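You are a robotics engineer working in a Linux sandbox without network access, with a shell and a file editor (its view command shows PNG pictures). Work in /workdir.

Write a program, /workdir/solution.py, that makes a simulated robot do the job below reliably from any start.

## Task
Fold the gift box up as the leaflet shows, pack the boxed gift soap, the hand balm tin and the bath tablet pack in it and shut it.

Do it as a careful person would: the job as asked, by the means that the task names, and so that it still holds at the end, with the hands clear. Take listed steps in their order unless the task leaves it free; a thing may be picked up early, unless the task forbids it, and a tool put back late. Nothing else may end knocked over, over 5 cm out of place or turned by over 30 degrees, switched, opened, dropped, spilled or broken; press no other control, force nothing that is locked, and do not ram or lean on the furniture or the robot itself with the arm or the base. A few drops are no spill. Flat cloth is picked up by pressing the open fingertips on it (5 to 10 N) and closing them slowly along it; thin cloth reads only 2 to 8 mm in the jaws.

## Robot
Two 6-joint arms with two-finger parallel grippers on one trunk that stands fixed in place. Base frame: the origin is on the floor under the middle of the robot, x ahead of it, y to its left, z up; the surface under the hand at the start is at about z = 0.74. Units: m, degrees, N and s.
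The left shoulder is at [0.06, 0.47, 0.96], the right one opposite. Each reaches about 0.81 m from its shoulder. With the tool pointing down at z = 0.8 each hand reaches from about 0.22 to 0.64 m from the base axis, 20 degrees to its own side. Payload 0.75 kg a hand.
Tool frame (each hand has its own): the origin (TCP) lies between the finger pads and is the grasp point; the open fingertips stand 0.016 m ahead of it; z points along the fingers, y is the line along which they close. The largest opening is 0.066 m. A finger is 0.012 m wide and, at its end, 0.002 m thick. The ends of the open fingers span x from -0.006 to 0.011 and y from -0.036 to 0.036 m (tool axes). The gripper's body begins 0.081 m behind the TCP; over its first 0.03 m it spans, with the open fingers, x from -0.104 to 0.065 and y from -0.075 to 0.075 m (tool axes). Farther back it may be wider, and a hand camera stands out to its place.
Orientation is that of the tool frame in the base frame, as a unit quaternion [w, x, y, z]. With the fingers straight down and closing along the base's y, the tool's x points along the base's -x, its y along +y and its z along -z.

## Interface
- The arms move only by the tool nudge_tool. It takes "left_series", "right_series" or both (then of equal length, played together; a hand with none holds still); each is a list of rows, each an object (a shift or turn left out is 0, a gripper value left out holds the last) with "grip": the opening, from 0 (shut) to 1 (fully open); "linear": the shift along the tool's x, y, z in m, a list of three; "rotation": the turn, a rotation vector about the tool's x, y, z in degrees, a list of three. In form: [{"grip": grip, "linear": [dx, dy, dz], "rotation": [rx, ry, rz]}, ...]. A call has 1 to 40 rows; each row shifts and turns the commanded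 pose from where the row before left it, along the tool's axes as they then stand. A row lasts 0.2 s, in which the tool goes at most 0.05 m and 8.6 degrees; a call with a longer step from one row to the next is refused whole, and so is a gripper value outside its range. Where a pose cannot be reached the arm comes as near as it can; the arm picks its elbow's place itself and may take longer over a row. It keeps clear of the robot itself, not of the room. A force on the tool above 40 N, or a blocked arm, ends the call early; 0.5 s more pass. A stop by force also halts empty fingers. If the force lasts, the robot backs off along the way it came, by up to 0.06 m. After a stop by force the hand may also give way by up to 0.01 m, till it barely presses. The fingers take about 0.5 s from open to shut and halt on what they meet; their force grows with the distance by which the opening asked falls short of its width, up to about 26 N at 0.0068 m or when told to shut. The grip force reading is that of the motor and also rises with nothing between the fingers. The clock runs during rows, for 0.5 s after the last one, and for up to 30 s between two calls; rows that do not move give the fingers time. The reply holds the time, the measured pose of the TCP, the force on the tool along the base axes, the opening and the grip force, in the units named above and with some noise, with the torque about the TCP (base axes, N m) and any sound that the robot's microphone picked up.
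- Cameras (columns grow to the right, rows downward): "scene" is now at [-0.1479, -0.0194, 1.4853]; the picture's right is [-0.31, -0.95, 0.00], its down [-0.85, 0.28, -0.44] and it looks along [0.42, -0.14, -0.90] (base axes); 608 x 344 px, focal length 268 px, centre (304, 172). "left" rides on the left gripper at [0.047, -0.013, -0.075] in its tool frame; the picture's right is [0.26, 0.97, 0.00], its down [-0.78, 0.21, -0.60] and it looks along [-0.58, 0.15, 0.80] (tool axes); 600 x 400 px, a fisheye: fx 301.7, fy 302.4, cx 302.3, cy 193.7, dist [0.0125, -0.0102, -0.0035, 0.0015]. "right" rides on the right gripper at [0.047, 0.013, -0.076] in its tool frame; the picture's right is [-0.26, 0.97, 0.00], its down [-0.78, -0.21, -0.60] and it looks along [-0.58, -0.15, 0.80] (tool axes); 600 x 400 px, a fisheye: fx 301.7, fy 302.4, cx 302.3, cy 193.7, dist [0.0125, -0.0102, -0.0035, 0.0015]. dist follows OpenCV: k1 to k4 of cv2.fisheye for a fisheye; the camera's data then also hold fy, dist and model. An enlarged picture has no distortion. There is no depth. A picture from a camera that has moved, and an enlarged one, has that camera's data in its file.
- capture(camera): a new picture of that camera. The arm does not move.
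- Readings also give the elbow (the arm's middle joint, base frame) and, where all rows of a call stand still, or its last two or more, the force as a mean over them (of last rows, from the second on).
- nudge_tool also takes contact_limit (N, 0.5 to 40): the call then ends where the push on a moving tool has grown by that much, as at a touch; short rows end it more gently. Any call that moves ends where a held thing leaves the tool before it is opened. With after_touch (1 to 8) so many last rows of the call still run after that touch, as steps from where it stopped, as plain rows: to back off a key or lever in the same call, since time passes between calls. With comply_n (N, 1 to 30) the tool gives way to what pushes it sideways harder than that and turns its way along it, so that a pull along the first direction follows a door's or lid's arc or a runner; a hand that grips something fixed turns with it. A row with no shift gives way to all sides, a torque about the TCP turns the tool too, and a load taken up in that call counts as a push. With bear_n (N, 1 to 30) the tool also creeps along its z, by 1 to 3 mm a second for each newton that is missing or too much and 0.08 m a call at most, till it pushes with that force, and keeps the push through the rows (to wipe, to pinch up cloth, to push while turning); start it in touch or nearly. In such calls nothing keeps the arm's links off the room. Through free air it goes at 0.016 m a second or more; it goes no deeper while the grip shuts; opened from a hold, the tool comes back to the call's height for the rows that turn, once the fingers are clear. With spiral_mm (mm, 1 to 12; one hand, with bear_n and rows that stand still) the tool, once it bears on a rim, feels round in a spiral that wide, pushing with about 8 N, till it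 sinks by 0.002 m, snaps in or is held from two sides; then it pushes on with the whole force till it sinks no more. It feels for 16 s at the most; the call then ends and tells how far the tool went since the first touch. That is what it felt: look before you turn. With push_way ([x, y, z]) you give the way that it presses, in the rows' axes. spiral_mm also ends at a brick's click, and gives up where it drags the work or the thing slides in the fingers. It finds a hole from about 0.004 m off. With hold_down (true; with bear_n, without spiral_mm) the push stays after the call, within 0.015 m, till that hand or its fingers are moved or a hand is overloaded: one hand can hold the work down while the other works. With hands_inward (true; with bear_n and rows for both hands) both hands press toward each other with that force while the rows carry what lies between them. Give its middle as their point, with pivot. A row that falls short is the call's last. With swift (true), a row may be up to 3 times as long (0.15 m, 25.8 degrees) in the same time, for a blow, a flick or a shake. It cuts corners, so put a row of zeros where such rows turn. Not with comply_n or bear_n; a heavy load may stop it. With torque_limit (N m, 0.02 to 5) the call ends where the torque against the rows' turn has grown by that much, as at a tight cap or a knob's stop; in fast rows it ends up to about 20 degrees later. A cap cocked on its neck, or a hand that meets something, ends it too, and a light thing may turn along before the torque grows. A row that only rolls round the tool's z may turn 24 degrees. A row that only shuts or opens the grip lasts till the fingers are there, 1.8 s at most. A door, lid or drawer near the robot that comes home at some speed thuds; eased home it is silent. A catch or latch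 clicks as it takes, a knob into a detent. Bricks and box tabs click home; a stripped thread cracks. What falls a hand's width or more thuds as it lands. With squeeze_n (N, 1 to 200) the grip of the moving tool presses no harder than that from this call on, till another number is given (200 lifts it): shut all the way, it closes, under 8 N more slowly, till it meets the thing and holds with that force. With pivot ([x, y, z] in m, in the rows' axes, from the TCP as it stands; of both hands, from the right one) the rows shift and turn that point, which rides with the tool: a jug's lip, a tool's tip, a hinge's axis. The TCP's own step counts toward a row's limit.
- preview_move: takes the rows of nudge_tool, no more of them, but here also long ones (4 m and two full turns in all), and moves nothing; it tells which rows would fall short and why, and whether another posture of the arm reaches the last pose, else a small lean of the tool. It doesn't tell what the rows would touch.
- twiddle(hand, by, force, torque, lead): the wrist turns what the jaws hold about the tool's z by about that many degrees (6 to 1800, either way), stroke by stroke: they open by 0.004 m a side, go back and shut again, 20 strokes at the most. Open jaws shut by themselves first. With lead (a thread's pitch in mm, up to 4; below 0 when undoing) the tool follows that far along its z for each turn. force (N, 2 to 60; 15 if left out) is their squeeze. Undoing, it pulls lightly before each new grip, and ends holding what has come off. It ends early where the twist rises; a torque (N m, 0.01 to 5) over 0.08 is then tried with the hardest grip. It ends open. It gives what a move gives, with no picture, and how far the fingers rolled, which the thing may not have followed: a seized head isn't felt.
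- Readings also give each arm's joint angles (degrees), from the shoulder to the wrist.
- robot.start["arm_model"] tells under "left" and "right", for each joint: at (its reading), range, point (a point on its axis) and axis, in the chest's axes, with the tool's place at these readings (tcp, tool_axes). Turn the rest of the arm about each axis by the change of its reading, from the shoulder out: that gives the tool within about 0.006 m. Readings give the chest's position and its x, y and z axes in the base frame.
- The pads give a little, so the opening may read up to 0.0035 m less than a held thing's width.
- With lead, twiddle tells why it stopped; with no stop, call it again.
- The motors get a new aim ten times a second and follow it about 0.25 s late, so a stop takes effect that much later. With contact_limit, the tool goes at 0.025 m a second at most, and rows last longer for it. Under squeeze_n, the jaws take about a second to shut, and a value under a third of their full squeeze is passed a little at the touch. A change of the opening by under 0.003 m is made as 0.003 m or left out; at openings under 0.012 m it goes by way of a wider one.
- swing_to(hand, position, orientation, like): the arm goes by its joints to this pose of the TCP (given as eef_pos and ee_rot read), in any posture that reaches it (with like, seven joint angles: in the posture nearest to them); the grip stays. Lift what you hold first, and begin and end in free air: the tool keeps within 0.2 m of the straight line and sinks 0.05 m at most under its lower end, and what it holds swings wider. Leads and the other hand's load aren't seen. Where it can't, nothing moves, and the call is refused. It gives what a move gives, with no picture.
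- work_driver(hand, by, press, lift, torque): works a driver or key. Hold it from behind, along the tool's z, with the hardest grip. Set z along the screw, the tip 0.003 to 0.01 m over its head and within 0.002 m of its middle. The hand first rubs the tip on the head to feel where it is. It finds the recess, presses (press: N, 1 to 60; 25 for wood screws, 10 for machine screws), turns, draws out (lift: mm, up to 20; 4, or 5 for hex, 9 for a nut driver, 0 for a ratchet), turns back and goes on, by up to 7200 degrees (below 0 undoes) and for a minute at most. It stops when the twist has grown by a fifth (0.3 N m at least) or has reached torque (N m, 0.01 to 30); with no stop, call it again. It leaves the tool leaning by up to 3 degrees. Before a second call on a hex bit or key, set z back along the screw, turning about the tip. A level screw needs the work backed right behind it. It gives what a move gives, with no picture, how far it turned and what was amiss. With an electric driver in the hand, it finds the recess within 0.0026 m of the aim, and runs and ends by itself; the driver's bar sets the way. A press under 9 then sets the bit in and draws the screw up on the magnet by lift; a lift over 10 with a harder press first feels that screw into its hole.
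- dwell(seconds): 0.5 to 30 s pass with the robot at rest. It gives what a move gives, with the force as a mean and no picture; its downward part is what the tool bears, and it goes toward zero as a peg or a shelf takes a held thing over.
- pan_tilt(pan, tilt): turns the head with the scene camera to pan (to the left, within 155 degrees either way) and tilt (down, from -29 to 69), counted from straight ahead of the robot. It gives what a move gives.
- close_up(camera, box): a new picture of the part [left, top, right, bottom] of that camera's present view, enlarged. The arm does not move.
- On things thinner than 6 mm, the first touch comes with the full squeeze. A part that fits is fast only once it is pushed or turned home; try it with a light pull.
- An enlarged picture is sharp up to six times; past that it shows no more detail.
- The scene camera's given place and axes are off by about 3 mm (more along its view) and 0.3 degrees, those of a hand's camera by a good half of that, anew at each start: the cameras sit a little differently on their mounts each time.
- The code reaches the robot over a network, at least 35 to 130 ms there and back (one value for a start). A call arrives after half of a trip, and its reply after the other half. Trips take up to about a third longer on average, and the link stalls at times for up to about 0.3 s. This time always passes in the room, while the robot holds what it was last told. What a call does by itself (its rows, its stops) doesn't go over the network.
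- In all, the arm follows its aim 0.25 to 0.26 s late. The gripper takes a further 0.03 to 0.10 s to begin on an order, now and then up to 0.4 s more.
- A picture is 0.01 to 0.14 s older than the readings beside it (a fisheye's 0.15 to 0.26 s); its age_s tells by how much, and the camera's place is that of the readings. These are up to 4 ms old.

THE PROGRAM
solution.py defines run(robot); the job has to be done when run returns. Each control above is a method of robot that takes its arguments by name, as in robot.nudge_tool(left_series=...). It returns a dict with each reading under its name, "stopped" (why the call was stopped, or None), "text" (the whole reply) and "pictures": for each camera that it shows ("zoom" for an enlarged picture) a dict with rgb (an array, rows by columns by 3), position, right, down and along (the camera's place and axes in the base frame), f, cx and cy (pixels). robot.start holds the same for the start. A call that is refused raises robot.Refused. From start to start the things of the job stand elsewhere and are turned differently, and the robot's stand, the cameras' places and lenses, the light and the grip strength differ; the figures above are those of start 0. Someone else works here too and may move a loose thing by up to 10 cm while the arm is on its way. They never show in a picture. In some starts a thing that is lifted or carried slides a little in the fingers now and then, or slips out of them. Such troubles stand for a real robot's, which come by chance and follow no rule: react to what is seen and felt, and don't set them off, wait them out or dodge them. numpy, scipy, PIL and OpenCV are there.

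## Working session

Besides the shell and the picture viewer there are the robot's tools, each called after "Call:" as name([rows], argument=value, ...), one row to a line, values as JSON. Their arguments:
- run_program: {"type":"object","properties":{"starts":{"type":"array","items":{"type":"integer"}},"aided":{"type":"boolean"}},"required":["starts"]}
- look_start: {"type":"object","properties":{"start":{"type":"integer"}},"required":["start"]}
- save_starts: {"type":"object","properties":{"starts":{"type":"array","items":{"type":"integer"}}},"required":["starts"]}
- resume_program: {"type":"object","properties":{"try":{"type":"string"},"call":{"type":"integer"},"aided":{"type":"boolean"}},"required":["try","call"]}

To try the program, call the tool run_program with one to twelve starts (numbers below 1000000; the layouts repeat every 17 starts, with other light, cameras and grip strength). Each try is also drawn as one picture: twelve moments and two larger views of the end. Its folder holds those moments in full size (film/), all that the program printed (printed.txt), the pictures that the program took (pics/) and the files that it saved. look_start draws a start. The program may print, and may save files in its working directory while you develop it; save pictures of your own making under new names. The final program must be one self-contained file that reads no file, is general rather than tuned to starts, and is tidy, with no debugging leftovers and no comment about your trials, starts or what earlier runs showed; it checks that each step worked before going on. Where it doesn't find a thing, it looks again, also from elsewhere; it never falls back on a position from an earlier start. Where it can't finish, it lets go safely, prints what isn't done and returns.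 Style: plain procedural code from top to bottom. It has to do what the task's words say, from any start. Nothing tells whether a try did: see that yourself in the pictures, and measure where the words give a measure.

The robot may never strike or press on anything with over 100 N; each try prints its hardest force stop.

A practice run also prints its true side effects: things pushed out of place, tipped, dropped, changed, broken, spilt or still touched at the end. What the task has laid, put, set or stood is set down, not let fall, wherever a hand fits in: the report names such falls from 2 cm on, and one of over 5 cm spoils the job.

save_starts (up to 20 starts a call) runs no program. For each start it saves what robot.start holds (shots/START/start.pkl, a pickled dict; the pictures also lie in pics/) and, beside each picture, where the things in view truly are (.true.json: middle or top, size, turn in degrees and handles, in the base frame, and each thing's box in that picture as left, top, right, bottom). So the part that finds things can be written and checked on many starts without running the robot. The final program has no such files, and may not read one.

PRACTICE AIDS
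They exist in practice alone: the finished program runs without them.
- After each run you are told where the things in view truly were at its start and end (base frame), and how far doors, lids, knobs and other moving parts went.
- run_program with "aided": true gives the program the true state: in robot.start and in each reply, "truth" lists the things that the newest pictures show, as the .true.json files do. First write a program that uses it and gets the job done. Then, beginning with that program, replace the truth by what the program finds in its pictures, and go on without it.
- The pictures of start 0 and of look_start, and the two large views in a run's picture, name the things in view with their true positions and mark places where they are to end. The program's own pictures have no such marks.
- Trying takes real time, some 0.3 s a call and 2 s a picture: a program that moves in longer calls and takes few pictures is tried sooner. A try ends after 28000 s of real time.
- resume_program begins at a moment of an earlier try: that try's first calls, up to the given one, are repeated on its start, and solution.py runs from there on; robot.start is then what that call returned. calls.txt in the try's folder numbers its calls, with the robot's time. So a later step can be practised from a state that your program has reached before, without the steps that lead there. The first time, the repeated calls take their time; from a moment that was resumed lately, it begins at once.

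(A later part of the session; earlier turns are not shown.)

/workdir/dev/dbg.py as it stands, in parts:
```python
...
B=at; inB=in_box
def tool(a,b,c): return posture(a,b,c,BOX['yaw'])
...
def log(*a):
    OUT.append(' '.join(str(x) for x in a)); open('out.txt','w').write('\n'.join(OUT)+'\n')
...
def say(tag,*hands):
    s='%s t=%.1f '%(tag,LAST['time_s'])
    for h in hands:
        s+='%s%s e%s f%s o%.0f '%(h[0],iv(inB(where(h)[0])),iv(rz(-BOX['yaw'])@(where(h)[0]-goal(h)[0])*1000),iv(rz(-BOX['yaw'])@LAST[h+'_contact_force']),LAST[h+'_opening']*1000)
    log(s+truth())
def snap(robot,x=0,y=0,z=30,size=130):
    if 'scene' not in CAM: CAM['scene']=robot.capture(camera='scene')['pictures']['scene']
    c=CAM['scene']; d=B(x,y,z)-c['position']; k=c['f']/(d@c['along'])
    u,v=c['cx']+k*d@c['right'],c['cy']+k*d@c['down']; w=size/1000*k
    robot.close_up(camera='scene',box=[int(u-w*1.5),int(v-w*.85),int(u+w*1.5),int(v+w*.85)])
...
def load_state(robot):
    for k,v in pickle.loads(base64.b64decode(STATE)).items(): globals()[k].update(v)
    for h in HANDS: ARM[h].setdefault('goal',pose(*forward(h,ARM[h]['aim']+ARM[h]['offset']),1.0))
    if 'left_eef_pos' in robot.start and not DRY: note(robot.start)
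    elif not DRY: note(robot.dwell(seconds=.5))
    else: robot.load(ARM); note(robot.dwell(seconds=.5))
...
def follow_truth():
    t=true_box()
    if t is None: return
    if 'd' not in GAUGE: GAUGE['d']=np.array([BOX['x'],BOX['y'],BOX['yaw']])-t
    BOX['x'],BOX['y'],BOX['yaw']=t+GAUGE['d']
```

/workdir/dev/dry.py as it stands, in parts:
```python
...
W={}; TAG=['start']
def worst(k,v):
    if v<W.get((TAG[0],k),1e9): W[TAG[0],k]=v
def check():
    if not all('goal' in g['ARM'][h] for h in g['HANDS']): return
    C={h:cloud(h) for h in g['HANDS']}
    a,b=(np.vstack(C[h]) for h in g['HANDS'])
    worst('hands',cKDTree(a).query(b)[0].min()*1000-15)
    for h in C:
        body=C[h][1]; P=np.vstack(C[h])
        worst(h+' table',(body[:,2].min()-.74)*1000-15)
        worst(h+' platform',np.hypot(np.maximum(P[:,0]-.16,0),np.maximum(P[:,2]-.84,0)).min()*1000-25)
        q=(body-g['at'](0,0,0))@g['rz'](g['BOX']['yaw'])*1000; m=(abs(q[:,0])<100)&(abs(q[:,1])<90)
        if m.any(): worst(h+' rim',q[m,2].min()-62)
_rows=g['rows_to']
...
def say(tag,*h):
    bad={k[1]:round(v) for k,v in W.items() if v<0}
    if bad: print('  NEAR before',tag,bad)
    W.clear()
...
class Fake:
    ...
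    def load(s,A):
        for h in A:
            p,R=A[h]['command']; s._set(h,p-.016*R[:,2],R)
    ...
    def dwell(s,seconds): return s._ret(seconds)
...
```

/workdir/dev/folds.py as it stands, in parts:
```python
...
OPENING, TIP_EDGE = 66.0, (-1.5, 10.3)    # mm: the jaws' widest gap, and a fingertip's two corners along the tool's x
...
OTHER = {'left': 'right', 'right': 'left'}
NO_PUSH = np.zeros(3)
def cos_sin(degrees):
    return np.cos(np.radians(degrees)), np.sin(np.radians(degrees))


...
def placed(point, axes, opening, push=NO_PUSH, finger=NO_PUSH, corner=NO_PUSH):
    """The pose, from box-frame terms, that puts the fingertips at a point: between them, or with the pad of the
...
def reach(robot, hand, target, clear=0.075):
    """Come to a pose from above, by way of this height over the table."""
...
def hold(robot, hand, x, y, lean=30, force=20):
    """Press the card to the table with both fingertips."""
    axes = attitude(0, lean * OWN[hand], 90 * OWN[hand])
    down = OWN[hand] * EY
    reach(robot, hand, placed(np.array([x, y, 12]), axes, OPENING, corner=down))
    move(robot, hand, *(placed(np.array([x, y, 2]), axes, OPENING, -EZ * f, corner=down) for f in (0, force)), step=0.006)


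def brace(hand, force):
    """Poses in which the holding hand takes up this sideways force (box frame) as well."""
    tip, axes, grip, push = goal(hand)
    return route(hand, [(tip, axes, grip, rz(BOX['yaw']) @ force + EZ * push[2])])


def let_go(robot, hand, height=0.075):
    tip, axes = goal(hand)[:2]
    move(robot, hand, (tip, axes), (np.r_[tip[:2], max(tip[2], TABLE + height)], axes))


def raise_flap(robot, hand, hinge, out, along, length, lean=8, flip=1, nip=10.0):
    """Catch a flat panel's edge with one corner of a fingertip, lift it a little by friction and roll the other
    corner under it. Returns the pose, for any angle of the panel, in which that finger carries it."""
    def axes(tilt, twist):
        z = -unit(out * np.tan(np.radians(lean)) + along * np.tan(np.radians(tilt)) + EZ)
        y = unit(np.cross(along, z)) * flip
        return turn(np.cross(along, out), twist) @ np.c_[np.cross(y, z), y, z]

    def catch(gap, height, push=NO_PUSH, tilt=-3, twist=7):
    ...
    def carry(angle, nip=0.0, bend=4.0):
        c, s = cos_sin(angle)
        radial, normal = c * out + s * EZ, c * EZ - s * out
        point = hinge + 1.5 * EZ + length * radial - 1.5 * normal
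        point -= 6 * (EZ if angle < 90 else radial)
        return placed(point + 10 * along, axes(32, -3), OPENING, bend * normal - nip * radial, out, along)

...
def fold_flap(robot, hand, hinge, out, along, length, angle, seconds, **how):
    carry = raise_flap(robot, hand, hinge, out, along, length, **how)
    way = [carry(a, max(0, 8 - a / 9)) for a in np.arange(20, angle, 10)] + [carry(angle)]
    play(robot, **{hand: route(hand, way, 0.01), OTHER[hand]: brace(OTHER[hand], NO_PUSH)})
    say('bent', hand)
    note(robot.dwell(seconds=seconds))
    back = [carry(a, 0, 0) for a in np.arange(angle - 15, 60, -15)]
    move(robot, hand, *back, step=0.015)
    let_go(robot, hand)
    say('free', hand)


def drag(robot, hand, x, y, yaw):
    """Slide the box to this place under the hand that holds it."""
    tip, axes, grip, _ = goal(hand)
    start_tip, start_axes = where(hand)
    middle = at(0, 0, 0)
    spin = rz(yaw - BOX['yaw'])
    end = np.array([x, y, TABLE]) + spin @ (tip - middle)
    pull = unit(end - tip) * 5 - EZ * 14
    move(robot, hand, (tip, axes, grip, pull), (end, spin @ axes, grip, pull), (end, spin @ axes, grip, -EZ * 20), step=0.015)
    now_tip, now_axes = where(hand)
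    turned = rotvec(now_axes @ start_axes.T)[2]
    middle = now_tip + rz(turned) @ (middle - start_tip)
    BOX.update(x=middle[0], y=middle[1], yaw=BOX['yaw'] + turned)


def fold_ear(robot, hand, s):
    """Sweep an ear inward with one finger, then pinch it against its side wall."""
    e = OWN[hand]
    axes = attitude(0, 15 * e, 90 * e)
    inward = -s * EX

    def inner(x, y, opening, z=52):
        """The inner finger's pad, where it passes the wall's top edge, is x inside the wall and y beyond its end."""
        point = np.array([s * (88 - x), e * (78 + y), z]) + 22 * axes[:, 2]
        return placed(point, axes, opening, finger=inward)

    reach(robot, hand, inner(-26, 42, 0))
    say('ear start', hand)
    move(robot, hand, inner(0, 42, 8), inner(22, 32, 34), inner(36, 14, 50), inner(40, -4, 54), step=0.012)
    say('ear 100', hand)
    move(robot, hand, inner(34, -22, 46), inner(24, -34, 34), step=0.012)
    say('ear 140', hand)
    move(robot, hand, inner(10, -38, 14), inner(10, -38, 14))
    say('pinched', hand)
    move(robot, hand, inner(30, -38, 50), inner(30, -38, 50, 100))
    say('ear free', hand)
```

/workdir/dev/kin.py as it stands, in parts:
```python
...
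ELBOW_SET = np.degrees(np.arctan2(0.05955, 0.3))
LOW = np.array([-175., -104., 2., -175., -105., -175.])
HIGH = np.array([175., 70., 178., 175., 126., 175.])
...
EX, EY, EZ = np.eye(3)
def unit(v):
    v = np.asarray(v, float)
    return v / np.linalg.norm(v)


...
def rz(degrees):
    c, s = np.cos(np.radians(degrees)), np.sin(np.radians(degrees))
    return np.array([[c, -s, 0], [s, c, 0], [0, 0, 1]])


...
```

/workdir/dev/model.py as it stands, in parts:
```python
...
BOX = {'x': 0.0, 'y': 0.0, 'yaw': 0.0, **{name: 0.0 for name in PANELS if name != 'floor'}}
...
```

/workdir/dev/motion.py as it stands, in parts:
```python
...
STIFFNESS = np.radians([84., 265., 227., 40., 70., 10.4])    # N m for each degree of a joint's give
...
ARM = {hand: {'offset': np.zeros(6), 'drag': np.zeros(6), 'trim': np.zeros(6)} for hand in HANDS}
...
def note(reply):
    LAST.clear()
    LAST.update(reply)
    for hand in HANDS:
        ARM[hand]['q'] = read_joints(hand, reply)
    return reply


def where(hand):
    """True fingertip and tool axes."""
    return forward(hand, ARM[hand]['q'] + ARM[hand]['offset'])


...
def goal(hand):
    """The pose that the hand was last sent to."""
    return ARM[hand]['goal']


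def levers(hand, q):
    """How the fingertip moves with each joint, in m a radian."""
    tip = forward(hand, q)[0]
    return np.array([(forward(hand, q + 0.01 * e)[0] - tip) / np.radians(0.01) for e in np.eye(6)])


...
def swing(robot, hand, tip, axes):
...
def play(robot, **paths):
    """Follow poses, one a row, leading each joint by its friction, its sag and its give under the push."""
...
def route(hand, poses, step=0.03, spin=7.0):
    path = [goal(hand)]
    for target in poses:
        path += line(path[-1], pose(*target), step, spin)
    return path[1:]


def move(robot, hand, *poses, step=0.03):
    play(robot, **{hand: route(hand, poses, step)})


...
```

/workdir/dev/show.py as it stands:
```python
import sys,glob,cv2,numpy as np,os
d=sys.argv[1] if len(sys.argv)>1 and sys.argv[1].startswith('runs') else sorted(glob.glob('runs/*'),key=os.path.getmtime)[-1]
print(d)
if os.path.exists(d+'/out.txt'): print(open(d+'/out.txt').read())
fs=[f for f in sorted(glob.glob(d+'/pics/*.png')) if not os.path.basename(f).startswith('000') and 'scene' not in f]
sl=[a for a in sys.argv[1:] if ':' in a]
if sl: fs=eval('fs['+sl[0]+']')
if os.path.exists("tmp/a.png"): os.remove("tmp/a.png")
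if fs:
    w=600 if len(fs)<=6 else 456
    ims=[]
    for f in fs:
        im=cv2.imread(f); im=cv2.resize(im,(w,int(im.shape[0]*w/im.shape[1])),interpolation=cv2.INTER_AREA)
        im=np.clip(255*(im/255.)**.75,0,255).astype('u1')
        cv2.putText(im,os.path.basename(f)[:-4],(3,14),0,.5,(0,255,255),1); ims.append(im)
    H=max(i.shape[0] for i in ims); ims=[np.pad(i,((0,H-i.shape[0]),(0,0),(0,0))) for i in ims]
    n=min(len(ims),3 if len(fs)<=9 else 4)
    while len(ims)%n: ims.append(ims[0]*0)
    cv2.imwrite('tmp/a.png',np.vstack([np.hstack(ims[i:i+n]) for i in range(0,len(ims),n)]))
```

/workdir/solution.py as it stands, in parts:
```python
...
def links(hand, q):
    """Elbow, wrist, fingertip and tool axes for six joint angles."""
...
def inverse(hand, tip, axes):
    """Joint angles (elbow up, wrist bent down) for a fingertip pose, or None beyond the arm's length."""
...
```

View /workdir/start0/pics/000_scene.png

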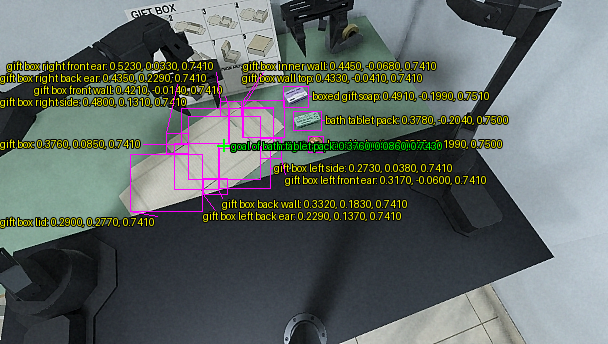

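Call:
resume_program(try="013_start9", call=31, aided=true)

```text
start 9: the program crashed; ended at 68 s after 14 calls; force stops 0; side effects: gift is still touched; picture: runs/026_start9/film.png
truly, at the start (base frame, m): gift box middle [0.376, 0.08, 0.741], turned 3.0 degrees; boxed gift soap middle [0.308, -0.243, 0.751], turned 0.0 degrees; gift box inside top [0.376, 0.082, 0.743], turned 3.0 degrees; hand balm tin middle [0.596, -0.162, 0.75], turned -147.0 degrees; bath tablet pack middle [0.437, -0.194, 0.75], turned 147.0 degrees; gift box inner wall middle [0.386, -0.087, 0.741], turned to -0.0 degrees (shut 90.0, open 0.0); gift box left side middle [0.263, 0.073, 0.741], turned to -0.0 degrees (shut 90.0, open 0.0); gift box left front ear middle [0.27, -0.034, 0.741], turned to -0.0 degrees (shut 90.0, open 0.0); gift box wall top middle [0.384, -0.058, 0.741], turned to -0.0 degrees (shut 90.0, open 0.0); gift box left back ear middle [0.257, 0.181, 0.741], turned to 0.0 degrees (shut 90.0, open 0.0); gift box front wall middle [0.383, -0.028, 0.741], turned to -0.0 degrees (shut 90.0, open 0.0); gift box back wall middle [0.37, 0.188, 0.741], turned to -0.0 degrees (shut 90.0, open 0.0); gift box right front ear middle [0.495, -0.021, 0.741], turned to -0.0 degrees (shut 90.0, open 0.0); gift box right side middle [0.489, 0.087, 0.741], turned to -0.0 degrees (shut 90.0, open 0.0); gift box left lid wing middle [0.262, 0.288, 0.741], turned to 0.0 degrees (shut 90.0, open 0.0); gift box right back ear middle [0.483, 0.194, 0.741], turned to 0.0 degrees (shut 90.0, open 0.0)
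truly, at the end (base frame, m): gift box middle [0.381, 0.078, 0.741], turned 3.0 degrees; boxed gift soap middle [0.308, -0.243, 0.751], turned 0.0 degrees; gift box inside top [0.381, 0.08, 0.743], turned 3.0 degrees; hand balm tin middle [0.596, -0.162, 0.75], turned -147.0 degrees; bath tablet pack middle [0.437, -0.194, 0.75], turned 147.0 degrees; gift box right side middle [0.477, 0.083, 0.766], turned to 68.6 degrees (shut 90.0, open 0.0); gift box front wall middle [0.387, -0.03, 0.742], turned to 0.1 degrees (shut 90.0, open 0.0); gift box right back ear middle [0.472, 0.19, 0.766], turned to 0.0 degrees (shut 90.0, open 0.0); gift box wall top middle [0.388, -0.06, 0.742], turned to -0.0 degrees (shut 90.0, open 0.0); gift box left side middle [0.268, 0.072, 0.742], turned to 0.1 degrees (shut 90.0, open 0.0); gift box back wall middle [0.376, 0.186, 0.742], turned to 0.0 degrees (shut 90.0, open 0.0); gift box inner wall middle [0.39, -0.09, 0.742], turned to -0.0 degrees (shut 90.0, open 0.0); gift box left front ear middle [0.274, -0.035, 0.742], turned to 0.0 degrees (shut 90.0, open 0.0); gift box left back ear middle [0.263, 0.18, 0.742], turned to 0.1 degrees (shut 90.0, open 0.0); gift box right lid wing middle [0.473, 0.297, 0.742], turned to 0.0 degrees (shut 90.0, open 0.0); gift box lid middle [0.371, 0.289, 0.742], turned to -0.0 degrees (shut 90.0, open 0.0)
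truly, parts that move: gift box inner wall turns from 90 (shut) to 0 (open) degrees: -0 at the start, -0 to -0 on the way, -0 at the end; gift box left side turns from 90 (shut) to 0 (open) degrees: -0 at the start, -0 to 0.1 on the way, 0.1 at the end; gift box left front ear turns from 90 (shut) to 0 (open) degrees: -0 at the start, -0 to -0 on the way, 0 at the end; gift box wall top turns from 90 (shut) to 0 (open) degrees: -0 at the start, -0 to -0 on the way, -0 at the end; gift box left back ear turns from 90 (shut) to 0 (open) degrees: 0 at the start, 0 to 0.1 on the way, 0.1 at the end; gift box front wall turns from 90 (shut) to 0 (open) degrees: -0 at the start, -0 to 0.1 on the way, 0.1 at the end; gift box back wall turns from 90 (shut) to 0 (open) degrees: -0 at the start, -0 to -0 on the way, 0 at the end; gift box right front ear turns from 90 (shut) to 0 (open) degrees: -0 at the start, -0 to -0 on the way, 0 at the end
Traceback (most recent call last):
  File "solution.py", line 747, in run
    fold_flap(robot,'left',np.array([-86.5,25,0]),-EX,EY,52.8,137,6)
    ~~~~~~~~~^^^^^^^^^^^^^^^^^^^^^^^^^^^^^^^^^^^^^^^^^^^^^^^^^^^^^^^
  File "solution.py", line 629, in fold_flap
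    carry = raise_flap(robot, hand, hinge, out, along, length, **how)
  File "solution.py", line 615, in raise_flap
    reach(robot, hand, catch(8, 12))
    ~~~~~^^^^^^^^^^^^^^^^^^^^^^^^^^^
  File "solution.py", line 575, in reach
    move(robot, hand, (over, target[1], target[2]), target, step=0.04)
    ~~~~^^^^^^^^^^^^^^^^^^^^^^^^^^^^^^^^^^^^^^^^^^^^^^^^^^^^^^^^^^^^^^
  File "solution.py", line 236, in move
    play(robot, **{hand: route(hand, poses, step)})
    ~~~~^^^^^^^^^^^^^^^^^^^^^^^^^^^^^^^^^^^^^^^^^^^
  File "solution.py", line 202, in play
    q = joints_for(hand, tip, axes)
  File "solution.py", line 169, in joints_for
    raise Trouble('the %s hand cannot reach %s %s' % (hand, np.round(tip, 3).tolist(), q))
<run_path>.Trouble: the left hand cannot reach [0.26, 0.111, 0.786] [ 65.3  27.1 104.8 -11.2  49.6 173.1]
```

```bash
cd /workdir && python3 dev/show.py
```

```text
runs/026_start9
hold t=40.3 r(3,-14,4) e(3,0,1) f(1,2,20) o66 box=376,80,1 y3 t0
drag t=42.5 r(3,-14,4) e(1,-3,2) f(6,5,14) o66 box=364,69,1 y1 t0
0.3583409775454297 0.06723384508404422 0.2585696447829804
0.360753484411845 0.06929514179114575 1.1815911586287204
nipped -1.7 t=50.2 l(105,39,4) e(-3,-1,2) f(8,0,-2) o66 box=363,69,1 y1 t0
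rolled t=53.2 l(100,31,5) e(-4,1,-2) f(17,-3,-4) o66 box=360,69,1 y2 t0 R=6
bent t=56.6 l(27,32,45) e(7,0,5) f(8,-2,6) o66 box=359,69,1 y2 t0 R=118
free t=66.0 l(81,32,74) e(1,0,-1) f(-2,0,-5) o66 R=69
drag t=68.4 r(-3,-16,4) e(-10,5,1) f(-3,-2,23) o66 box=381,78,1 y3 t0
```

View /workdir/runs/026_start9/film.png

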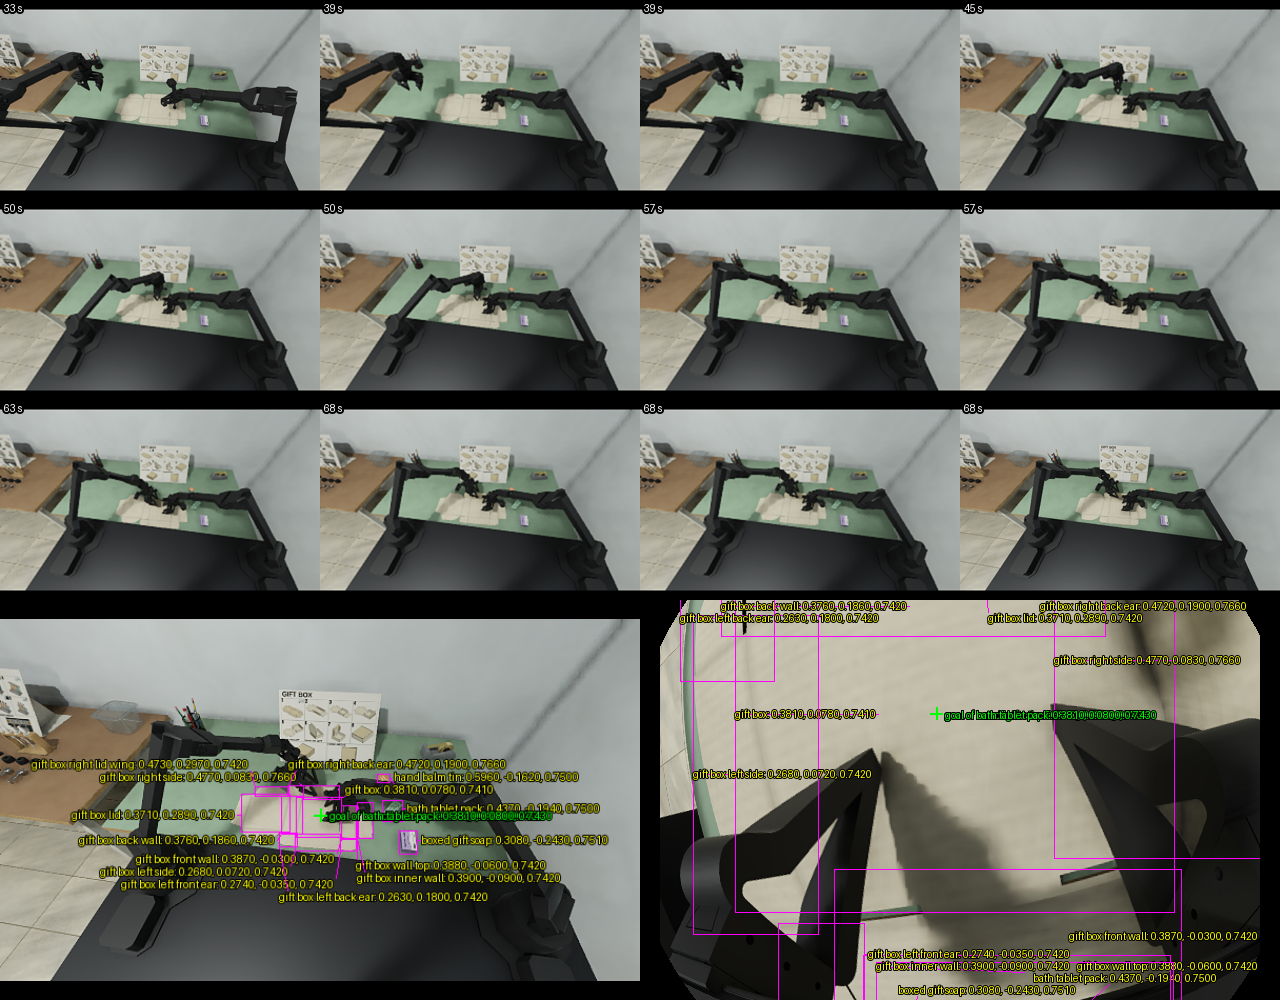

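```bash
cd /workdir && python3 - <<'P'
import pickle
s=pickle.load(open('shots/9/start.pkl','rb'))
for j in s['arm_model']['left']['joints'] if 'joints' in s['arm_model']['left'] else s['arm_model']['left'].items(): print(j)
P
cat >> dev/motion.py <<'E'


def insist(robot, hand, way, most, within=0.0015):
    """Push harder along this way, up to so many newtons, till the fingertips have got to their goal."""
    for _ in range(4):
        tip, axes, grip, push = goal(hand)
        short = (tip - where(hand)[0]) @ way
        if abs(short) < within or (short > 0 and push @ way >= most - 0.1):
            break
        give = np.radians(1) * np.sum((levers(hand, ARM[hand]['q']) @ way) ** 2 / STIFFNESS)
        move(robot, hand, (tip, axes, grip, push + way * min(short / give, most - push @ way)))
    return goal(hand)[3] @ way
E
python3 - <<'P'
import re
s=open('/workdir/dev/folds.py').read()
s=s.replace("""    way = [carry(a, max(0, 8 - a / 9)) for a in np.arange(20, angle, 10)] + [carry(angle)]
    play(robot, **{hand: route(hand, way, 0.01), OTHER[hand]: brace(OTHER[hand], NO_PUSH)})
    say('bent', hand)
""","""    way = [carry(a, max(0, 8 - a / 9)) for a in np.arange(20, angle, 10)] + [carry(angle, 0, 6)]
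    play(robot, **{hand: route(hand, way, 0.01), OTHER[hand]: brace(OTHER[hand], NO_PUSH)})
    say('bent', hand)
    c, s = cos_sin(angle)
    force = insist(robot, hand, rz(BOX['yaw']) @ (c * EZ - s * out), 16)
    say('insisted %.1f' % force, hand, OTHER[hand])
""")
s=s.replace("""    pull = unit(end - tip) * 5 - EZ * 14
    move(robot, hand, (tip, axes, grip, pull), (end, spin @ axes, grip, pull), (end, spin @ axes, grip, -EZ * 20), step=0.015)
""","""    pull = unit(end - tip) * 6 - EZ * 12
    move(robot, hand, (tip, axes, grip, pull), (end, spin @ axes, grip, pull), step=0.015)
    log('drag force', insist(robot, hand, unit(end - tip), 14, 0.003))
    move(robot, hand, (end, spin @ axes, grip, -EZ * 20))
""")
open('/workdir/dev/folds.py','w').write(s)
P
cat > dev/e7.py <<'E'
def run(robot):
    load_state(robot); follow_truth()
    swing(robot,'right',B(0,-15,80),tool(0,-25,-90))
    hold(robot,'right',0,-15); say('hold','right')
    drag(robot,'right',.36,.07,0); say('drag','right'); log(BOX['x'],BOX['y'],BOX['yaw']); follow_truth(); log(BOX['x'],BOX['y'],BOX['yaw'])
    swing(robot,'left',B(110,35,80),tool(8,0,-90))
    fold_flap(robot,'left',np.array([86.5,30,0]),EX,EY,52.8,137,6,flip=-1)
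    drag(robot,'right',.395,.07,0); say('drag','right'); follow_truth()
    fold_flap(robot,'left',np.array([-86.5,30,0]),-EX,EY,52.8,137,6,flip=-1)
    follow_truth(); let_go(robot,'left',.09)
    snap(robot)
    swing(robot,'left',B(0,110,100),tool(0,20,90))
    let_go(robot,'right'); hold(robot,'right',0,-45,20)
    for s in (1,-1):
        fold_ear(robot,'left',s); follow_truth()
    snap(robot)
E
./mk e7 013 cal
```

```text
('at', [61.21, 21.55, 0.01, 62.3, 0.1, 97.48, 60.84])
('range', [[-175.0, 175.0], [-104.0, 70.0], [0.0, 0.0], [2.0, 178.0], [-175.0, 175.0], [-105.0, 126.0], [-175.0, 175.0]])
('point', [[0.06, 0.47, -0.0481], [0.06, 0.47, 0.0], [0.06, 0.47, 0.0], [0.1397, 0.3249, 0.2572], [0.2355, 0.1506, 0.2786], [0.2834, 0.0635, 0.2893], [0.2821, 0.0655, 0.1846]])
('axis', [[0.0, 0.0, -1.0], [0.8764, 0.4816, 0.0], [0.0, 0.0, 0.0], [0.8764, 0.4816, 0.0], [-0.4789, 0.8713, -0.1072], [0.8765, 0.4815, -0.0017], [0.0126, -0.0195, 0.9997]])
('slides', [False, False, False, False, False, False, False])
('tcp', [0.281, 0.0674, 0.0896])
('tool_axes', [[-0.9999, 0.0057, 0.012], [0.0059, 0.9998, 0.0194], [-0.0119, 0.0195, -0.9997]])
resume 013_start9 call ['31'] 35.0
  NEAR before nipped -1.0 {'hands': -6}
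  NEAR before rolled {'hands': -7}
  NEAR before nipped -1.0 {'hands': -6}
  NEAR before rolled {'hands': -7}
dry ok: calls 42 pictures 2 time 79
```

Call:
resume_program(try="013_start9", call=31, aided=true)

```text
start 9: the program ran to its end; ended at 119 s after 46 calls; force stops 0; side effects: gift is still touched; picture: runs/027_start9/film.png
truly, at the start (base frame, m): gift box middle [0.376, 0.08, 0.741], turned 3.0 degrees; boxed gift soap middle [0.308, -0.243, 0.751], turned 0.0 degrees; gift box inside top [0.376, 0.082, 0.743], turned 3.0 degrees; hand balm tin middle [0.596, -0.162, 0.75], turned -147.0 degrees; bath tablet pack middle [0.437, -0.194, 0.75], turned 147.0 degrees; gift box inner wall middle [0.386, -0.087, 0.741], turned to -0.0 degrees (shut 90.0, open 0.0); gift box left side middle [0.263, 0.073, 0.741], turned to -0.0 degrees (shut 90.0, open 0.0); gift box left front ear middle [0.27, -0.034, 0.741], turned to -0.0 degrees (shut 90.0, open 0.0); gift box wall top middle [0.384, -0.058, 0.741], turned to -0.0 degrees (shut 90.0, open 0.0); gift box left back ear middle [0.257, 0.181, 0.741], turned to 0.0 degrees (shut 90.0, open 0.0); gift box front wall middle [0.383, -0.028, 0.741], turned to -0.0 degrees (shut 90.0, open 0.0); gift box back wall middle [0.37, 0.188, 0.741], turned to -0.0 degrees (shut 90.0, open 0.0); gift box right front ear middle [0.495, -0.021, 0.741], turned to -0.0 degrees (shut 90.0, open 0.0); gift box right side middle [0.489, 0.087, 0.741], turned to -0.0 degrees (shut 90.0, open 0.0); gift box left lid wing middle [0.262, 0.288, 0.741], turned to 0.0 degrees (shut 90.0, open 0.0); gift box right back ear middle [0.483, 0.194, 0.741], turned to 0.0 degrees (shut 90.0, open 0.0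)
truly, at the end (base frame, m): gift box middle [0.391, 0.077, 0.741], turned 3.0 degrees; boxed gift soap middle [0.308, -0.243, 0.751], turned 0.0 degrees; gift box inside top [0.391, 0.079, 0.743], turned 3.0 degrees; bath tablet pack middle [0.437, -0.194, 0.75], turned 147.0 degrees; gift box front wall middle [0.397, -0.031, 0.742], turned to 0.8 degrees (shut 90.0, open 0.0); gift box wall top middle [0.399, -0.061, 0.742], turned to -0.0 degrees (shut 90.0, open 0.0); gift box left side middle [0.278, 0.07, 0.742], turned to 0.2 degrees (shut 90.0, open 0.0); gift box right side middle [0.486, 0.083, 0.767], turned to 69.8 degrees (shut 90.0, open 0.0); gift box left back ear middle [0.272, 0.177, 0.742], turned to 0.0 degrees (shut 90.0, open 0.0); gift box right front ear middle [0.493, -0.025, 0.766], turned to 0.0 degrees (shut 90.0, open 0.0); gift box left front ear middle [0.285, -0.037, 0.742], turned to 1.0 degrees (shut 90.0, open 0.0); gift box inner wall middle [0.401, -0.09, 0.743], turned to -0.0 degrees (shut 90.0, open 0.0); gift box back wall middle [0.384, 0.185, 0.742], turned to 0.3 degrees (shut 90.0, open 0.0); gift box left lid wing middle [0.276, 0.285, 0.742], turned to 0.0 degrees (shut 90.0, open 0.0); gift box lid middle [0.378, 0.288, 0.742], turned to -0.4 degrees (shut 90.0, open 0.0); gift box right lid wing middle [0.48, 0.297, 0.742], turned to 0.0 degrees (shut 90.0, open 0.0)
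truly, parts that move: gift box inner wall turns from 90 (shut) to 0 (open) degrees: -0 at the start, -0 to -0 on the way, -0 at the end; gift box left side turns from 90 (shut) to 0 (open) degrees: -0 at the start, -0 to 0.2 on the way, 0.2 at the end; gift box left front ear turns from 90 (shut) to 0 (open) degrees: -0 at the start, -0 to 1 on the way, 1 at the end; gift box wall top turns from 90 (shut) to 0 (open) degrees: -0 at the start, -0 to -0 on the way, -0 at the end; gift box left back ear turns from 90 (shut) to 0 (open) degrees: 0 at the start, 0 to 0 on the way, 0 at the end; gift box front wall turns from 90 (shut) to 0 (open) degrees: -0 at the start, -0 to 1.1 on the way, 0.8 at the end; gift box back wall turns from 90 (shut) to 0 (open) degrees: -0 at the start, -4.5 to 0.3 on the way, 0.3 at the end; gift box right front ear turns from 90 (shut) to 0 (open) degrees: -0 at the start, -0 to -0 on the way, 0 at the end
```

```bash
cd /workdir && python3 dev/show.py
```

```text
runs/027_start9
hold t=40.3 r(3,-14,4) e(3,0,1) f(1,2,20) o66 box=376,80,1 y3 t0
drag force 5.999999999999999
drag t=43.5 r(3,-14,4) e(-1,-2,1) f(5,4,15) o66 box=362,69,1 y1 t0
0.3563025383783376 0.06784477248289153 0.5983407399702654
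0.358753484411845 0.06929514179114575 1.1815911586287204
nipped -1.7 t=51.0 l(105,35,3) e(-1,-1,1) f(13,-2,-2) o66 
rolled t=54.0 l(101,30,9) e(-4,2,-3) f(16,-3,-4) o66 box=357,69,1 y2 t0 R=6
bent t=57.5 l(27,29,51) e(6,-1,6) f(10,-3,7) o66 box=357,69,1 y3 t0 R=117
insisted 16.0 t=61.2 l(25,30,50) e(4,0,5) f(14,-3,10) o66 r(-3,-15,4) e(-4,-2,1) f(-1,-2,17) o65 box=356,69,1 y3 t0 R=118
free t=71.6 l(82,31,74) e(1,2,-1) f(2,-2,-3) o66 box=355,69,1 y3 t0 R=70
drag force 6.0
drag t=75.0 r(-3,-15,4) e(-1,1,1) f(-1,1,21) o66 box=390,76,1 y3 t0
nipped 0.1 t=80.8 l(-107,34,5) e(0,-2,1) f(-14,6,3) o66 
  !! left hand out of reach, approached as far as the arm can: row 9 (row 9: the arm can't take that pose from this posture; short by 0.022 m and 3.0 degrees)
rolled t=83.5 l(-78,40,21) e(27,12,7) f(3,-5,-4) o66 box=391,76,1 y3 t0
  !! left hand out of reach, approached as far as the arm can: row 1 (row 1: the arm can't take that pose from this posture; short by 0.008 m and 1.0 degrees)
bent t=84.3 l(-79,39,24) e(-58,10,-20) f(3,-5,-4) o66 
insisted 16.0 t=85.7 l(-73,52,20) e(-52,23,-25) f(2,-4,-4) o66 r(7,-18,4) e(-1,1,1) f(2,2,23) o66 
  !! left hand out of reach, approached as far as the arm can: row 1 (row 1: the arm can't take that pose from this posture; short by 0.013 m and 1.0 degrees)
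free t=94.1 l(-69,52,45) e(12,22,-30) f(-1,1,-5) o66 
ear start t=104.5 l(114,118,30) e(-1,-1,0) f(-1,-1,2) o0 box=391,77,1 y3 t0
ear 100 t=106.8 l(101,97,34) e(26,24,4) f(-1,12,6) o53 box=391,77,3 y3 t1 rb=15 F=1 R=111 B=-4 lf=1 D=3
ear 140 t=108.2 l(97,55,34) e(15,12,5) f(-3,8,4) o33 rb=13
pinched t=109.2 l(96,46,35) e(11,8,5) f(-4,8,4) o13 box=391,77,2 y3 t0 R=100 B=-0
ear free t=110.5 l(83,37,77) e(0,-2,-1) f(0,0,-5) o50 box=391,77,1 y3 t0 R=70 rb=1
ear start t=112.7 l(-117,118,30) e(-3,0,0) f(0,-1,3) o0 D=-0
ear 100 t=114.9 l(-75,72,30) e(1,-1,0) f(-3,5,2) o54 
ear 140 t=116.3 l(-81,40,30) e(0,-2,0) f(-3,6,2) o34 
pinched t=117.3 l(-85,36,30) e(1,-3,0) f(-4,5,2) o14 
ear free t=118.5 l(-84,37,78) e(0,-2,0) f(-1,0,-6) o50 
```

```bash
cd /workdir && cat > tmp/q.py <<'E'
import pickle,numpy as np
g={'__name__':'x'}; exec(open('solution.py').read(),g); globals().update({k:v for k,v in g.items() if not k.startswith('__')})
f=open('runs/027_start9/states.pkl','rb'); S=[]
while f.peek(1): S.append(pickle.load(f))
for t,s in S:
    if 78<t<85:
        a=s['ARM']['left']; c=a['command']; print(t,a['q'],inverse('left',*c),c[0]*1000, a['offset'])
        q=inverse('left',*c); e,w,tp,R=links('left',q); print('   wrist',w*1000,'rail',[(tp+R@np.array([x,y,-z])/1000)*1000 for x,y,z in ((30,75,97),(30,-75,97),(65,0,90))])
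E
python3 tmp/q.py; grep -h "out of reach\|robot's" runs/*/out.txt runs/*/printed.txt | cut -c1-220 | sort | uniq -c | sort -rn | head -20
```

```text
78.6 [ 64.6  33.  103.8 -11.4  42.8  -9.6] [ 64.5  33.2 103.3 -11.2  43.   -9.7] [268.7  99.1 746.9] [ 0.2  0.6 -0.5 -1.1  1.5  3.5]
   wrist [241.1  90.4 961. ] rail [array([326. , 134.7, 853.6]), array([178.6, 115.1, 833.8]), array([248.5, 159.9, 837.6])]
80.8 [ 63.4  33.9 101.9 -11.1  44.  -11.8] [ 60.3  33.2 100.9 -13.2  43.1 -11.4] [308.4 102.2 756.6] [ 0.2  0.6 -0.5 -1.1  1.5  3.5]
   wrist [272.6  97.  969.6] rail [array([360.8, 140.9, 864.8]), array([214.6, 118.1, 839.6]), array([283.5, 164.2, 845.3])]
83.5 [ 55.   23.9 124.8  12.5   1.8 -38.1] [  49.1   25.3  124.8   99.    12.2 -140. ] [316.3 105.5 766.4] [ 0.2  0.6 -0.5 -1.1  1.5  3.5]
   wrist [277.2 219.3 945.8] rail [array([375.3, 182.2, 847.3]), array([228.7, 181.9, 815.7]), array([307.1, 208.1, 807.7])]
84.3 [ 55.   23.3 125.1  20.1   1.8 -45.4] [  40.7   26.2  114.2   61.2   18.8 -107.5] [385.7 109.7 793.1] [ 0.2  0.6 -0.5 -1.1  1.5  3.5]
   wrist [346.1 224.1 972. ] rail [array([444.3, 187.3, 873.5]), array([297.6, 185.7, 842.2]), array([375.8, 212.5, 833.8])]
      1 (280, -40, 0) left hand would fall short: row 1 (row 1: the arm would meet the robot's body; short by 0.064 m and 8.0 degrees; no clear posture reaches the last pose from here; it does with the tool turned by [-16.0, 21.
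      1 (260, -20, -90) left hand would fall short: row 1 (row 1: the arm would meet the robot's body; short by 0.048 m and 15.0 degrees; no clear posture reaches the last pose from here; it does with the tool turned by [0.0, 30
      1 (240, 0, 0) left hand would fall short: row 1 (row 1: the arm would meet the robot's body; short by 0.003 m and 0.0 degrees; another posture of the arm reaches the last pose)
      1 (240, -20, 0) left hand would fall short: row 1 (row 1: the arm would meet the robot's body; short by 0.046 m and 3.0 degrees; no clear posture reaches the last pose from here; it does with the tool turned by [0.0, 30.0,
      1 (230, 0, -90) left hand would fall short: row 1 (row 1: the arm would meet the robot's body; short by 0.048 m and 14.0 degrees; no clear posture reaches the last pose from here; it does with the tool turned by [0.0, 15.0
      1 (200, 0, 0) left hand would fall short: row 1 (row 1: the arm would meet the robot's body; short by 0.018 m and 0.0 degrees; no clear posture reaches the last pose from here; it does with the tool turned by [0.0, 15.0, 0
      1   !! left hand out of reach, approached as far as the arm can: row 9 (row 9: the arm can't take that pose from this posture; short by 0.022 m and 3.0 degrees)
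      1   !! left hand out of reach, approached as far as the arm can: row 1 (row 1: the arm can't take that pose from this posture; short by 0.013 m and 1.0 degrees)
      1   !! left hand out of reach, approached as far as the arm can: row 1 (row 1: the arm can't take that pose from this posture; short by 0.008 m and 1.0 degrees)
```

```bash
cd /workdir && sed -i 's/LOW = np.array(\[-175., -104., 2., -175., -105., -175.\])/LOW = np.array([-175., -104., 2., -175., 10., -175.])/' dev/kin.py && python3 - <<'P'
s=open('/workdir/dev/folds.py').read()
s=s[:s.index('def fold_ear')]
s+='''def fold_ear(robot, hand, s, e, flip, angle=150, seconds=5):
    """Take an ear between the loosely open jaws and swing it inward about its hinge."""
    def ways(a):
        c, n = cos_sin(a)
        return np.array([-s * n, e * c, 0]), np.array([-s * c, -e * n, 0])

    def fork(a, opening, force=0.0, height=11, back=1.5):
        radial, normal = ways(a)
        z = -unit(EZ - normal * np.tan(np.radians(7 + a / 20)))
        x = radial * flip
        point = np.array([s * 88, e * 78.2, height]) + 46 * radial - back * normal
        return placed(point, np.c_[x, np.cross(z, x), z], opening, force * normal, finger=-normal)

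    reach(robot, hand, fork(0, 36, back=16))
    move(robot, hand, fork(0, 14))
    say('ear start', hand)
    for stop in (40, 90, angle):
        way = [fork(a, 14, min(a / 4, 3 + a / 25)) for a in np.arange(5, angle + 1, 5) if stop - 60 < a <= stop and a > GAUGE.get('a', 0)]
        GAUGE['a'] = stop
        move(robot, hand, *way)
        say('ear %d' % stop, hand)
        force = insist(robot, hand, rz(BOX['yaw']) @ ways(stop)[1], 16)
        say('insisted %.1f' % force, hand, OTHER[hand])
    GAUGE['a'] = 0
    note(robot.dwell(seconds=seconds))
    move(robot, hand, *(fork(a, 14) for a in np.arange(angle, 84, -5)))
    move(robot, hand, fork(85, 30, back=12), fork(85, 30, height=75, back=12))
    say('ear free', hand)
'''
open('/workdir/dev/folds.py','w').write(s)
P
cat > dev/e7.py <<'E'
def run(robot):
    load_state(robot); follow_truth()
    swing(robot,'right',B(0,-15,80),tool(0,-25,-90))
    hold(robot,'right',-20,-20); say('hold','right')
    drag(robot,'right',.36,.055,0); say('drag','right'); follow_truth()
    swing(robot,'left',B(110,35,80),tool(8,0,-90))
    fold_flap(robot,'left',np.array([86.5,30,0]),EX,EY,52.8,137,6,flip=-1)
    drag(robot,'right',.395,.055,0); say('drag','right'); follow_truth()
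    let_go(robot,'right')
    swing(robot,'right',B(-110,-40,80),tool(-8,0,90))
    swing(robot,'left',B(20,20,80),tool(0,30,90))
    hold(robot,'left',20,20)
    fold_flap(robot,'right',np.array([-86.5,-30,0]),-EX,-EY,52.8,137,6,flip=-1)
    follow_truth(); let_go(robot,'left')
    hold(robot,'left',0,60)
    swing(robot,'right',B(-90,-120,80),tool(-7,0,-90))
    fold_ear(robot,'right',-1,-1,-1); follow_truth()
    snap(robot)
E
./mk e7 013 cal
```

```text
resume 013_start9 call ['31'] 35.0
joints_for:169 < play:202 < move:236 < raise_flap:635 < fold_flap:641 < run:775 < <module>:73 Trouble('the right hand cannot reach [0.289, 0.02, 0.753] [ 63.5  37.3 102.   24.4   9.  -44.9]')
DRY FAILED
```

```bash
cd /workdir && python3 - <<'P'
s=open('/workdir/dev/folds.py').read()
s=s.replace("lean=8, flip=1, nip=10.0)","lean=8, flip=1, nip=10.0, upright=32)")
s=s.replace("placed(point + 10 * along, axes(32, -3), OPENING","placed(point + 10 * along, axes(np.interp(angle, [20, 70], [32, upright]), -3), OPENING")
open('/workdir/dev/folds.py','w').write(s)
P
cat > dev/e7.py <<'E'
def run(robot):
    load_state(robot); follow_truth()
    swing(robot,'right',B(0,-15,80),tool(0,-25,-90))
    hold(robot,'right',-20,-25); say('hold','right')
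    drag(robot,'right',.36,.055,0); say('drag','right'); follow_truth()
    swing(robot,'left',B(110,35,80),tool(8,0,-90))
    fold_flap(robot,'left',np.array([86.5,30,0]),EX,EY,52.8,137,6,flip=-1)
    drag(robot,'right',.395,.055,0); say('drag','right'); follow_truth()
    let_go(robot,'right',.01); hold(robot,'right',20,-40)
    fold_flap(robot,'left',np.array([-86.5,50,0]),-EX,-EY,52.8,137,6,flip=1,upright=3)
    follow_truth(); let_go(robot,'right')
    swing(robot,'right',B(-90,-120,80),tool(-7,0,-90))
    swing(robot,'left',B(0,60,80),tool(0,25,90))
    hold(robot,'left',0,60,25)
    fold_ear(robot,'right',-1,-1,-1); follow_truth()
    snap(robot)
E
./mk e7 013 cal
```

```text
resume 013_start9 call ['31'] 35.0
  NEAR before rolled {'hands': -11, 'left rim': -11}
  NEAR before bent {'hands': -11, 'left rim': -7}
  NEAR before free {'hands': -8}
  NEAR before ear start {'hands': -14}
  NEAR before ear 150 {'hands': -14}
  NEAR before ear free {'hands': -14}
dry ok: calls 43 pictures 1 time 89
```

```bash
cd /workdir && python3 - <<'P'
s=open('/workdir/dev/dry.py').read()
s=s.replace("""def worst(k,v):
    if v<W.get((TAG[0],k),1e9): W[TAG[0],k]=v""","""AT={}
def worst(k,v,p=None):
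    if v<W.get((TAG[0],k),1e9): W[TAG[0],k]=v; AT[k]='' if p is None else g['iv'](g['in_box'](p))""")
s=s.replace("worst('hands',cKDTree(a).query(b)[0].min()*1000-15)","d=cKDTree(a).query(b)[0]; worst('hands',d.min()*1000-15,b[d.argmin()])")
s=s.replace("bad={k[1]:round(v) for","bad={k[1]:str(round(v))+AT[k[1]] for")
s=s.replace("if m.any(): worst(h+' rim',q[m,2].min()-62)","if m.any(): worst(h+' rim',q[m,2].min()-62,body[m][q[m,2].argmin()])")
open('/workdir/dev/dry.py','w').write(s)
P
cat > dev/e7.py <<'E'
def run(robot):
    load_state(robot); follow_truth()
    swing(robot,'right',B(0,-15,80),tool(0,-25,-90))
    hold(robot,'right',-20,-25); say('hold','right')
    drag(robot,'right',.36,.055,0); say('drag','right'); follow_truth()
    swing(robot,'left',B(110,35,80),tool(8,0,-90))
    fold_flap(robot,'left',np.array([86.5,30,0]),EX,EY,52.8,137,6,flip=-1)
    drag(robot,'right',.395,.055,0); say('drag','right'); follow_truth()
    let_go(robot,'right',.01); hold(robot,'right',25,-50)
    fold_flap(robot,'left',np.array([-86.5,55,0]),-EX,-EY,52.8,137,6,flip=1,upright=3)
    follow_truth(); let_go(robot,'right')
    swing(robot,'left',B(0,100,80),tool(0,25,90))
    swing(robot,'right',B(-90,-120,80),tool(-7,0,-90))
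    hold(robot,'left',0,100,30)
    fold_ear(robot,'right',-1,-1,-1); follow_truth()
    snap(robot)
E
./mk e7 013 cal
```

```text
resume 013_start9 call ['31'] 35.0
  NEAR before rolled {'left rim': '-17(-99,-89,45)'}
  NEAR before bent {'hands': '-3(-50,-84,129)', 'left rim': '-11(-94,-89,51)'}
  NEAR before free {'hands': '-1(-50,-84,129)'}
  NEAR before ear start {'hands': '-2(-50,-80,169)'}
dry ok: calls 43 pictures 1 time 89
```

Call:
resume_program(try="013_start9", call=31, aided=true)

```text
start 9: the program ran to its end; ended at 142 s after 56 calls; force stops 0; side effects: gift back is still touched; picture: runs/028_start9/film.png
truly, at the start (base frame, m): gift box middle [0.376, 0.08, 0.741], turned 3.0 degrees; boxed gift soap middle [0.308, -0.243, 0.751], turned 0.0 degrees; gift box inside top [0.376, 0.082, 0.743], turned 3.0 degrees; hand balm tin middle [0.596, -0.162, 0.75], turned -147.0 degrees; bath tablet pack middle [0.437, -0.194, 0.75], turned 147.0 degrees; gift box inner wall middle [0.386, -0.087, 0.741], turned to -0.0 degrees (shut 90.0, open 0.0); gift box left side middle [0.263, 0.073, 0.741], turned to -0.0 degrees (shut 90.0, open 0.0); gift box left front ear middle [0.27, -0.034, 0.741], turned to -0.0 degrees (shut 90.0, open 0.0); gift box wall top middle [0.384, -0.058, 0.741], turned to -0.0 degrees (shut 90.0, open 0.0); gift box left back ear middle [0.257, 0.181, 0.741], turned to 0.0 degrees (shut 90.0, open 0.0); gift box front wall middle [0.383, -0.028, 0.741], turned to -0.0 degrees (shut 90.0, open 0.0); gift box back wall middle [0.37, 0.188, 0.741], turned to -0.0 degrees (shut 90.0, open 0.0); gift box right front ear middle [0.495, -0.021, 0.741], turned to -0.0 degrees (shut 90.0, open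 0.0); gift box right side middle [0.489, 0.087, 0.741], turned to -0.0 degrees (shut 90.0, open 0.0); gift box left lid wing middle [0.262, 0.288, 0.741], turned to 0.0 degrees (shut 90.0, open 0.0); gift box right back ear middle [0.483, 0.194, 0.741], turned to 0.0 degrees (shut 90.0, open 0.0)
truly, at the end (base frame, m): gift box middle [0.401, 0.061, 0.741], turned 0.0 degrees; boxed gift soap middle [0.308, -0.243, 0.751], turned 0.0 degrees; gift box inside top [0.401, 0.063, 0.743], turned 0.0 degrees; hand balm tin middle [0.596, -0.162, 0.75], turned -147.0 degrees; bath tablet pack middle [0.437, -0.194, 0.75], turned 147.0 degrees; gift box back wall middle [0.4, 0.169, 0.741], turned to -0.0 degrees (shut 90.0, open 0.0); gift box right back ear middle [0.493, 0.169, 0.767], turned to -0.7 degrees (shut 90.0, open 0.0); gift box front wall middle [0.402, -0.047, 0.742], turned to 0.0 degrees (shut 90.0, open 0.0); gift box lid middle [0.399, 0.272, 0.742], turned to 0.0 degrees (shut 90.0, open 0.0); gift box wall top middle [0.402, -0.077, 0.742], turned to -0.0 degrees (shut 90.0, open 0.0); gift box left back ear middle [0.287, 0.168, 0.742], turned to 0.0 degrees (shut 90.0, open 0.0); gift box left front ear middle [0.289, -0.047, 0.742], turned to 0.0 degrees (shut 90.0, open 0.0); gift box inner wall middle [0.402, -0.107, 0.742], turned to -0.0 degrees (shut 90.0, open 0.0); gift box right side middle [0.493, 0.062, 0.768], turned to 77.1 degrees (shut 90.0, open 0.0); gift box left side middle [0.288, 0.06, 0.741], turned to 0.0 degrees (shut 90.0, open 0.0); gift box right front ear middle [0.494, -0.046, 0.767], turned to -0.7 degrees (shut 90.0, open 0.0)
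truly, parts that move: gift box inner wall turns from 90 (shut) to 0 (open) degrees: -0 at the start, -0 to -0 on the way, -0 at the end; gift box left side turns from 90 (shut) to 0 (open) degrees: -0 at the start, -0 to -0 on the way, 0 at the end; gift box left front ear turns from 90 (shut) to 0 (open) degrees: -0 at the start, -0 to -0 on the way, 0 at the end; gift box wall top turns from 90 (shut) to 0 (open) degrees: -0 at the start, -0 to -0 on the way, -0 at the end; gift box left back ear turns from 90 (shut) to 0 (open) degrees: 0 at the start, 0 to 0 on the way, 0 at the end; gift box front wall turns from 90 (shut) to 0 (open) degrees: -0 at the start, -0 to 0.1 on the way, 0 at the end; gift box back wall turns from 90 (shut) to 0 (open) degrees: -0 at the start, -0 to -0 on the way, -0 at the end; gift box right front ear turns from 90 (shut) to 0 (open) degrees: -0 at the start, -0.7 to -0 on the way, -0.7 at the end
```

```bash
cd /workdir && python3 dev/show.py
```

```text
runs/028_start9
hold t=40.3 r(-22,-21,4) e(-2,2,2) f(-5,-5,21) o66 box=376,81,1 y3 t0
drag force 6.0
drag t=43.5 r(-22,-21,4) e(-3,-1,2) f(4,5,15) o66 box=365,59,1 y1 t0
nipped -1.5 t=50.9 l(106,36,4) e(-1,1,2) f(10,1,-2) o66 box=365,59,1 y2 t0
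rolled t=54.0 l(101,31,9) e(-4,3,-4) f(14,-1,-3) o66 box=361,59,1 y3 t0 R=5
bent t=57.4 l(17,29,43) e(-4,-1,-2) f(6,-2,3) o66 box=360,59,1 y3 t0 R=134
insisted -0.2 t=60.6 l(19,28,43) e(-2,-1,-1) f(3,-1,-1) o66 r(-27,-29,4) e(-5,-1,2) f(-1,0,16) o66 R=132
free t=69.9 l(82,30,72) e(1,1,-3) f(0,-1,-4) o66 R=78
drag force 6.768181058800617
drag t=74.1 r(-27,-29,4) e(1,2,1) f(0,0,21) o66 box=395,61,1 y3 t0
nipped -0.3 t=85.9 l(-108,40,5) e(0,-1,1) f(-14,8,7) o66 
rolled t=88.9 l(-75,56,14) e(29,7,5) f(-6,9,4) o66 box=401,61,1 y0 t0
bent t=92.3 l(-11,55,37) e(10,7,-2) f(-5,6,2) o66 
insisted -3.2 t=94.5 l(-20,46,38) e(1,-2,-1) f(1,0,0) o66 r(30,-51,3) e(5,-2,1) f(-1,-2,21) o66 
free t=103.9 l(-79,47,73) e(0,-1,-2) f(0,0,-4) o66 
ear start t=114.7 r(-81,-128,13) e(1,1,1) f(-5,-6,2) o14 
ear 40 t=116.9 r(-43,-109,17) e(8,4,5) f(-6,-6,2) o14 
insisted -4.8 t=119.1 r(-50,-112,13) e(1,1,1) f(1,1,3) o14 l(2,98,2) e(2,0,0) f(-1,1,20) o66 
ear 90 t=122.5 r(-44,-60,19) e(-6,12,6) f(-6,-7,3) o14 
insisted -2.1 t=124.7 r(-33,-73,15) e(5,0,2) f(-1,-1,1) o14 l(2,98,2) e(2,0,0) f(-1,1,22) o66 
ear 150 t=128.6 r(-107,-12,16) e(-39,20,3) f(-7,-12,2) o14 
insisted -1.5 t=131.9 r(-67,-31,13) e(1,0,0) f(0,1,1) o14 l(2,98,2) e(2,0,0) f(-1,1,21) o66 
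ear free t=142.3 r(-37,-81,76) e(0,-2,-2) f(-1,0,-4) o30 
```

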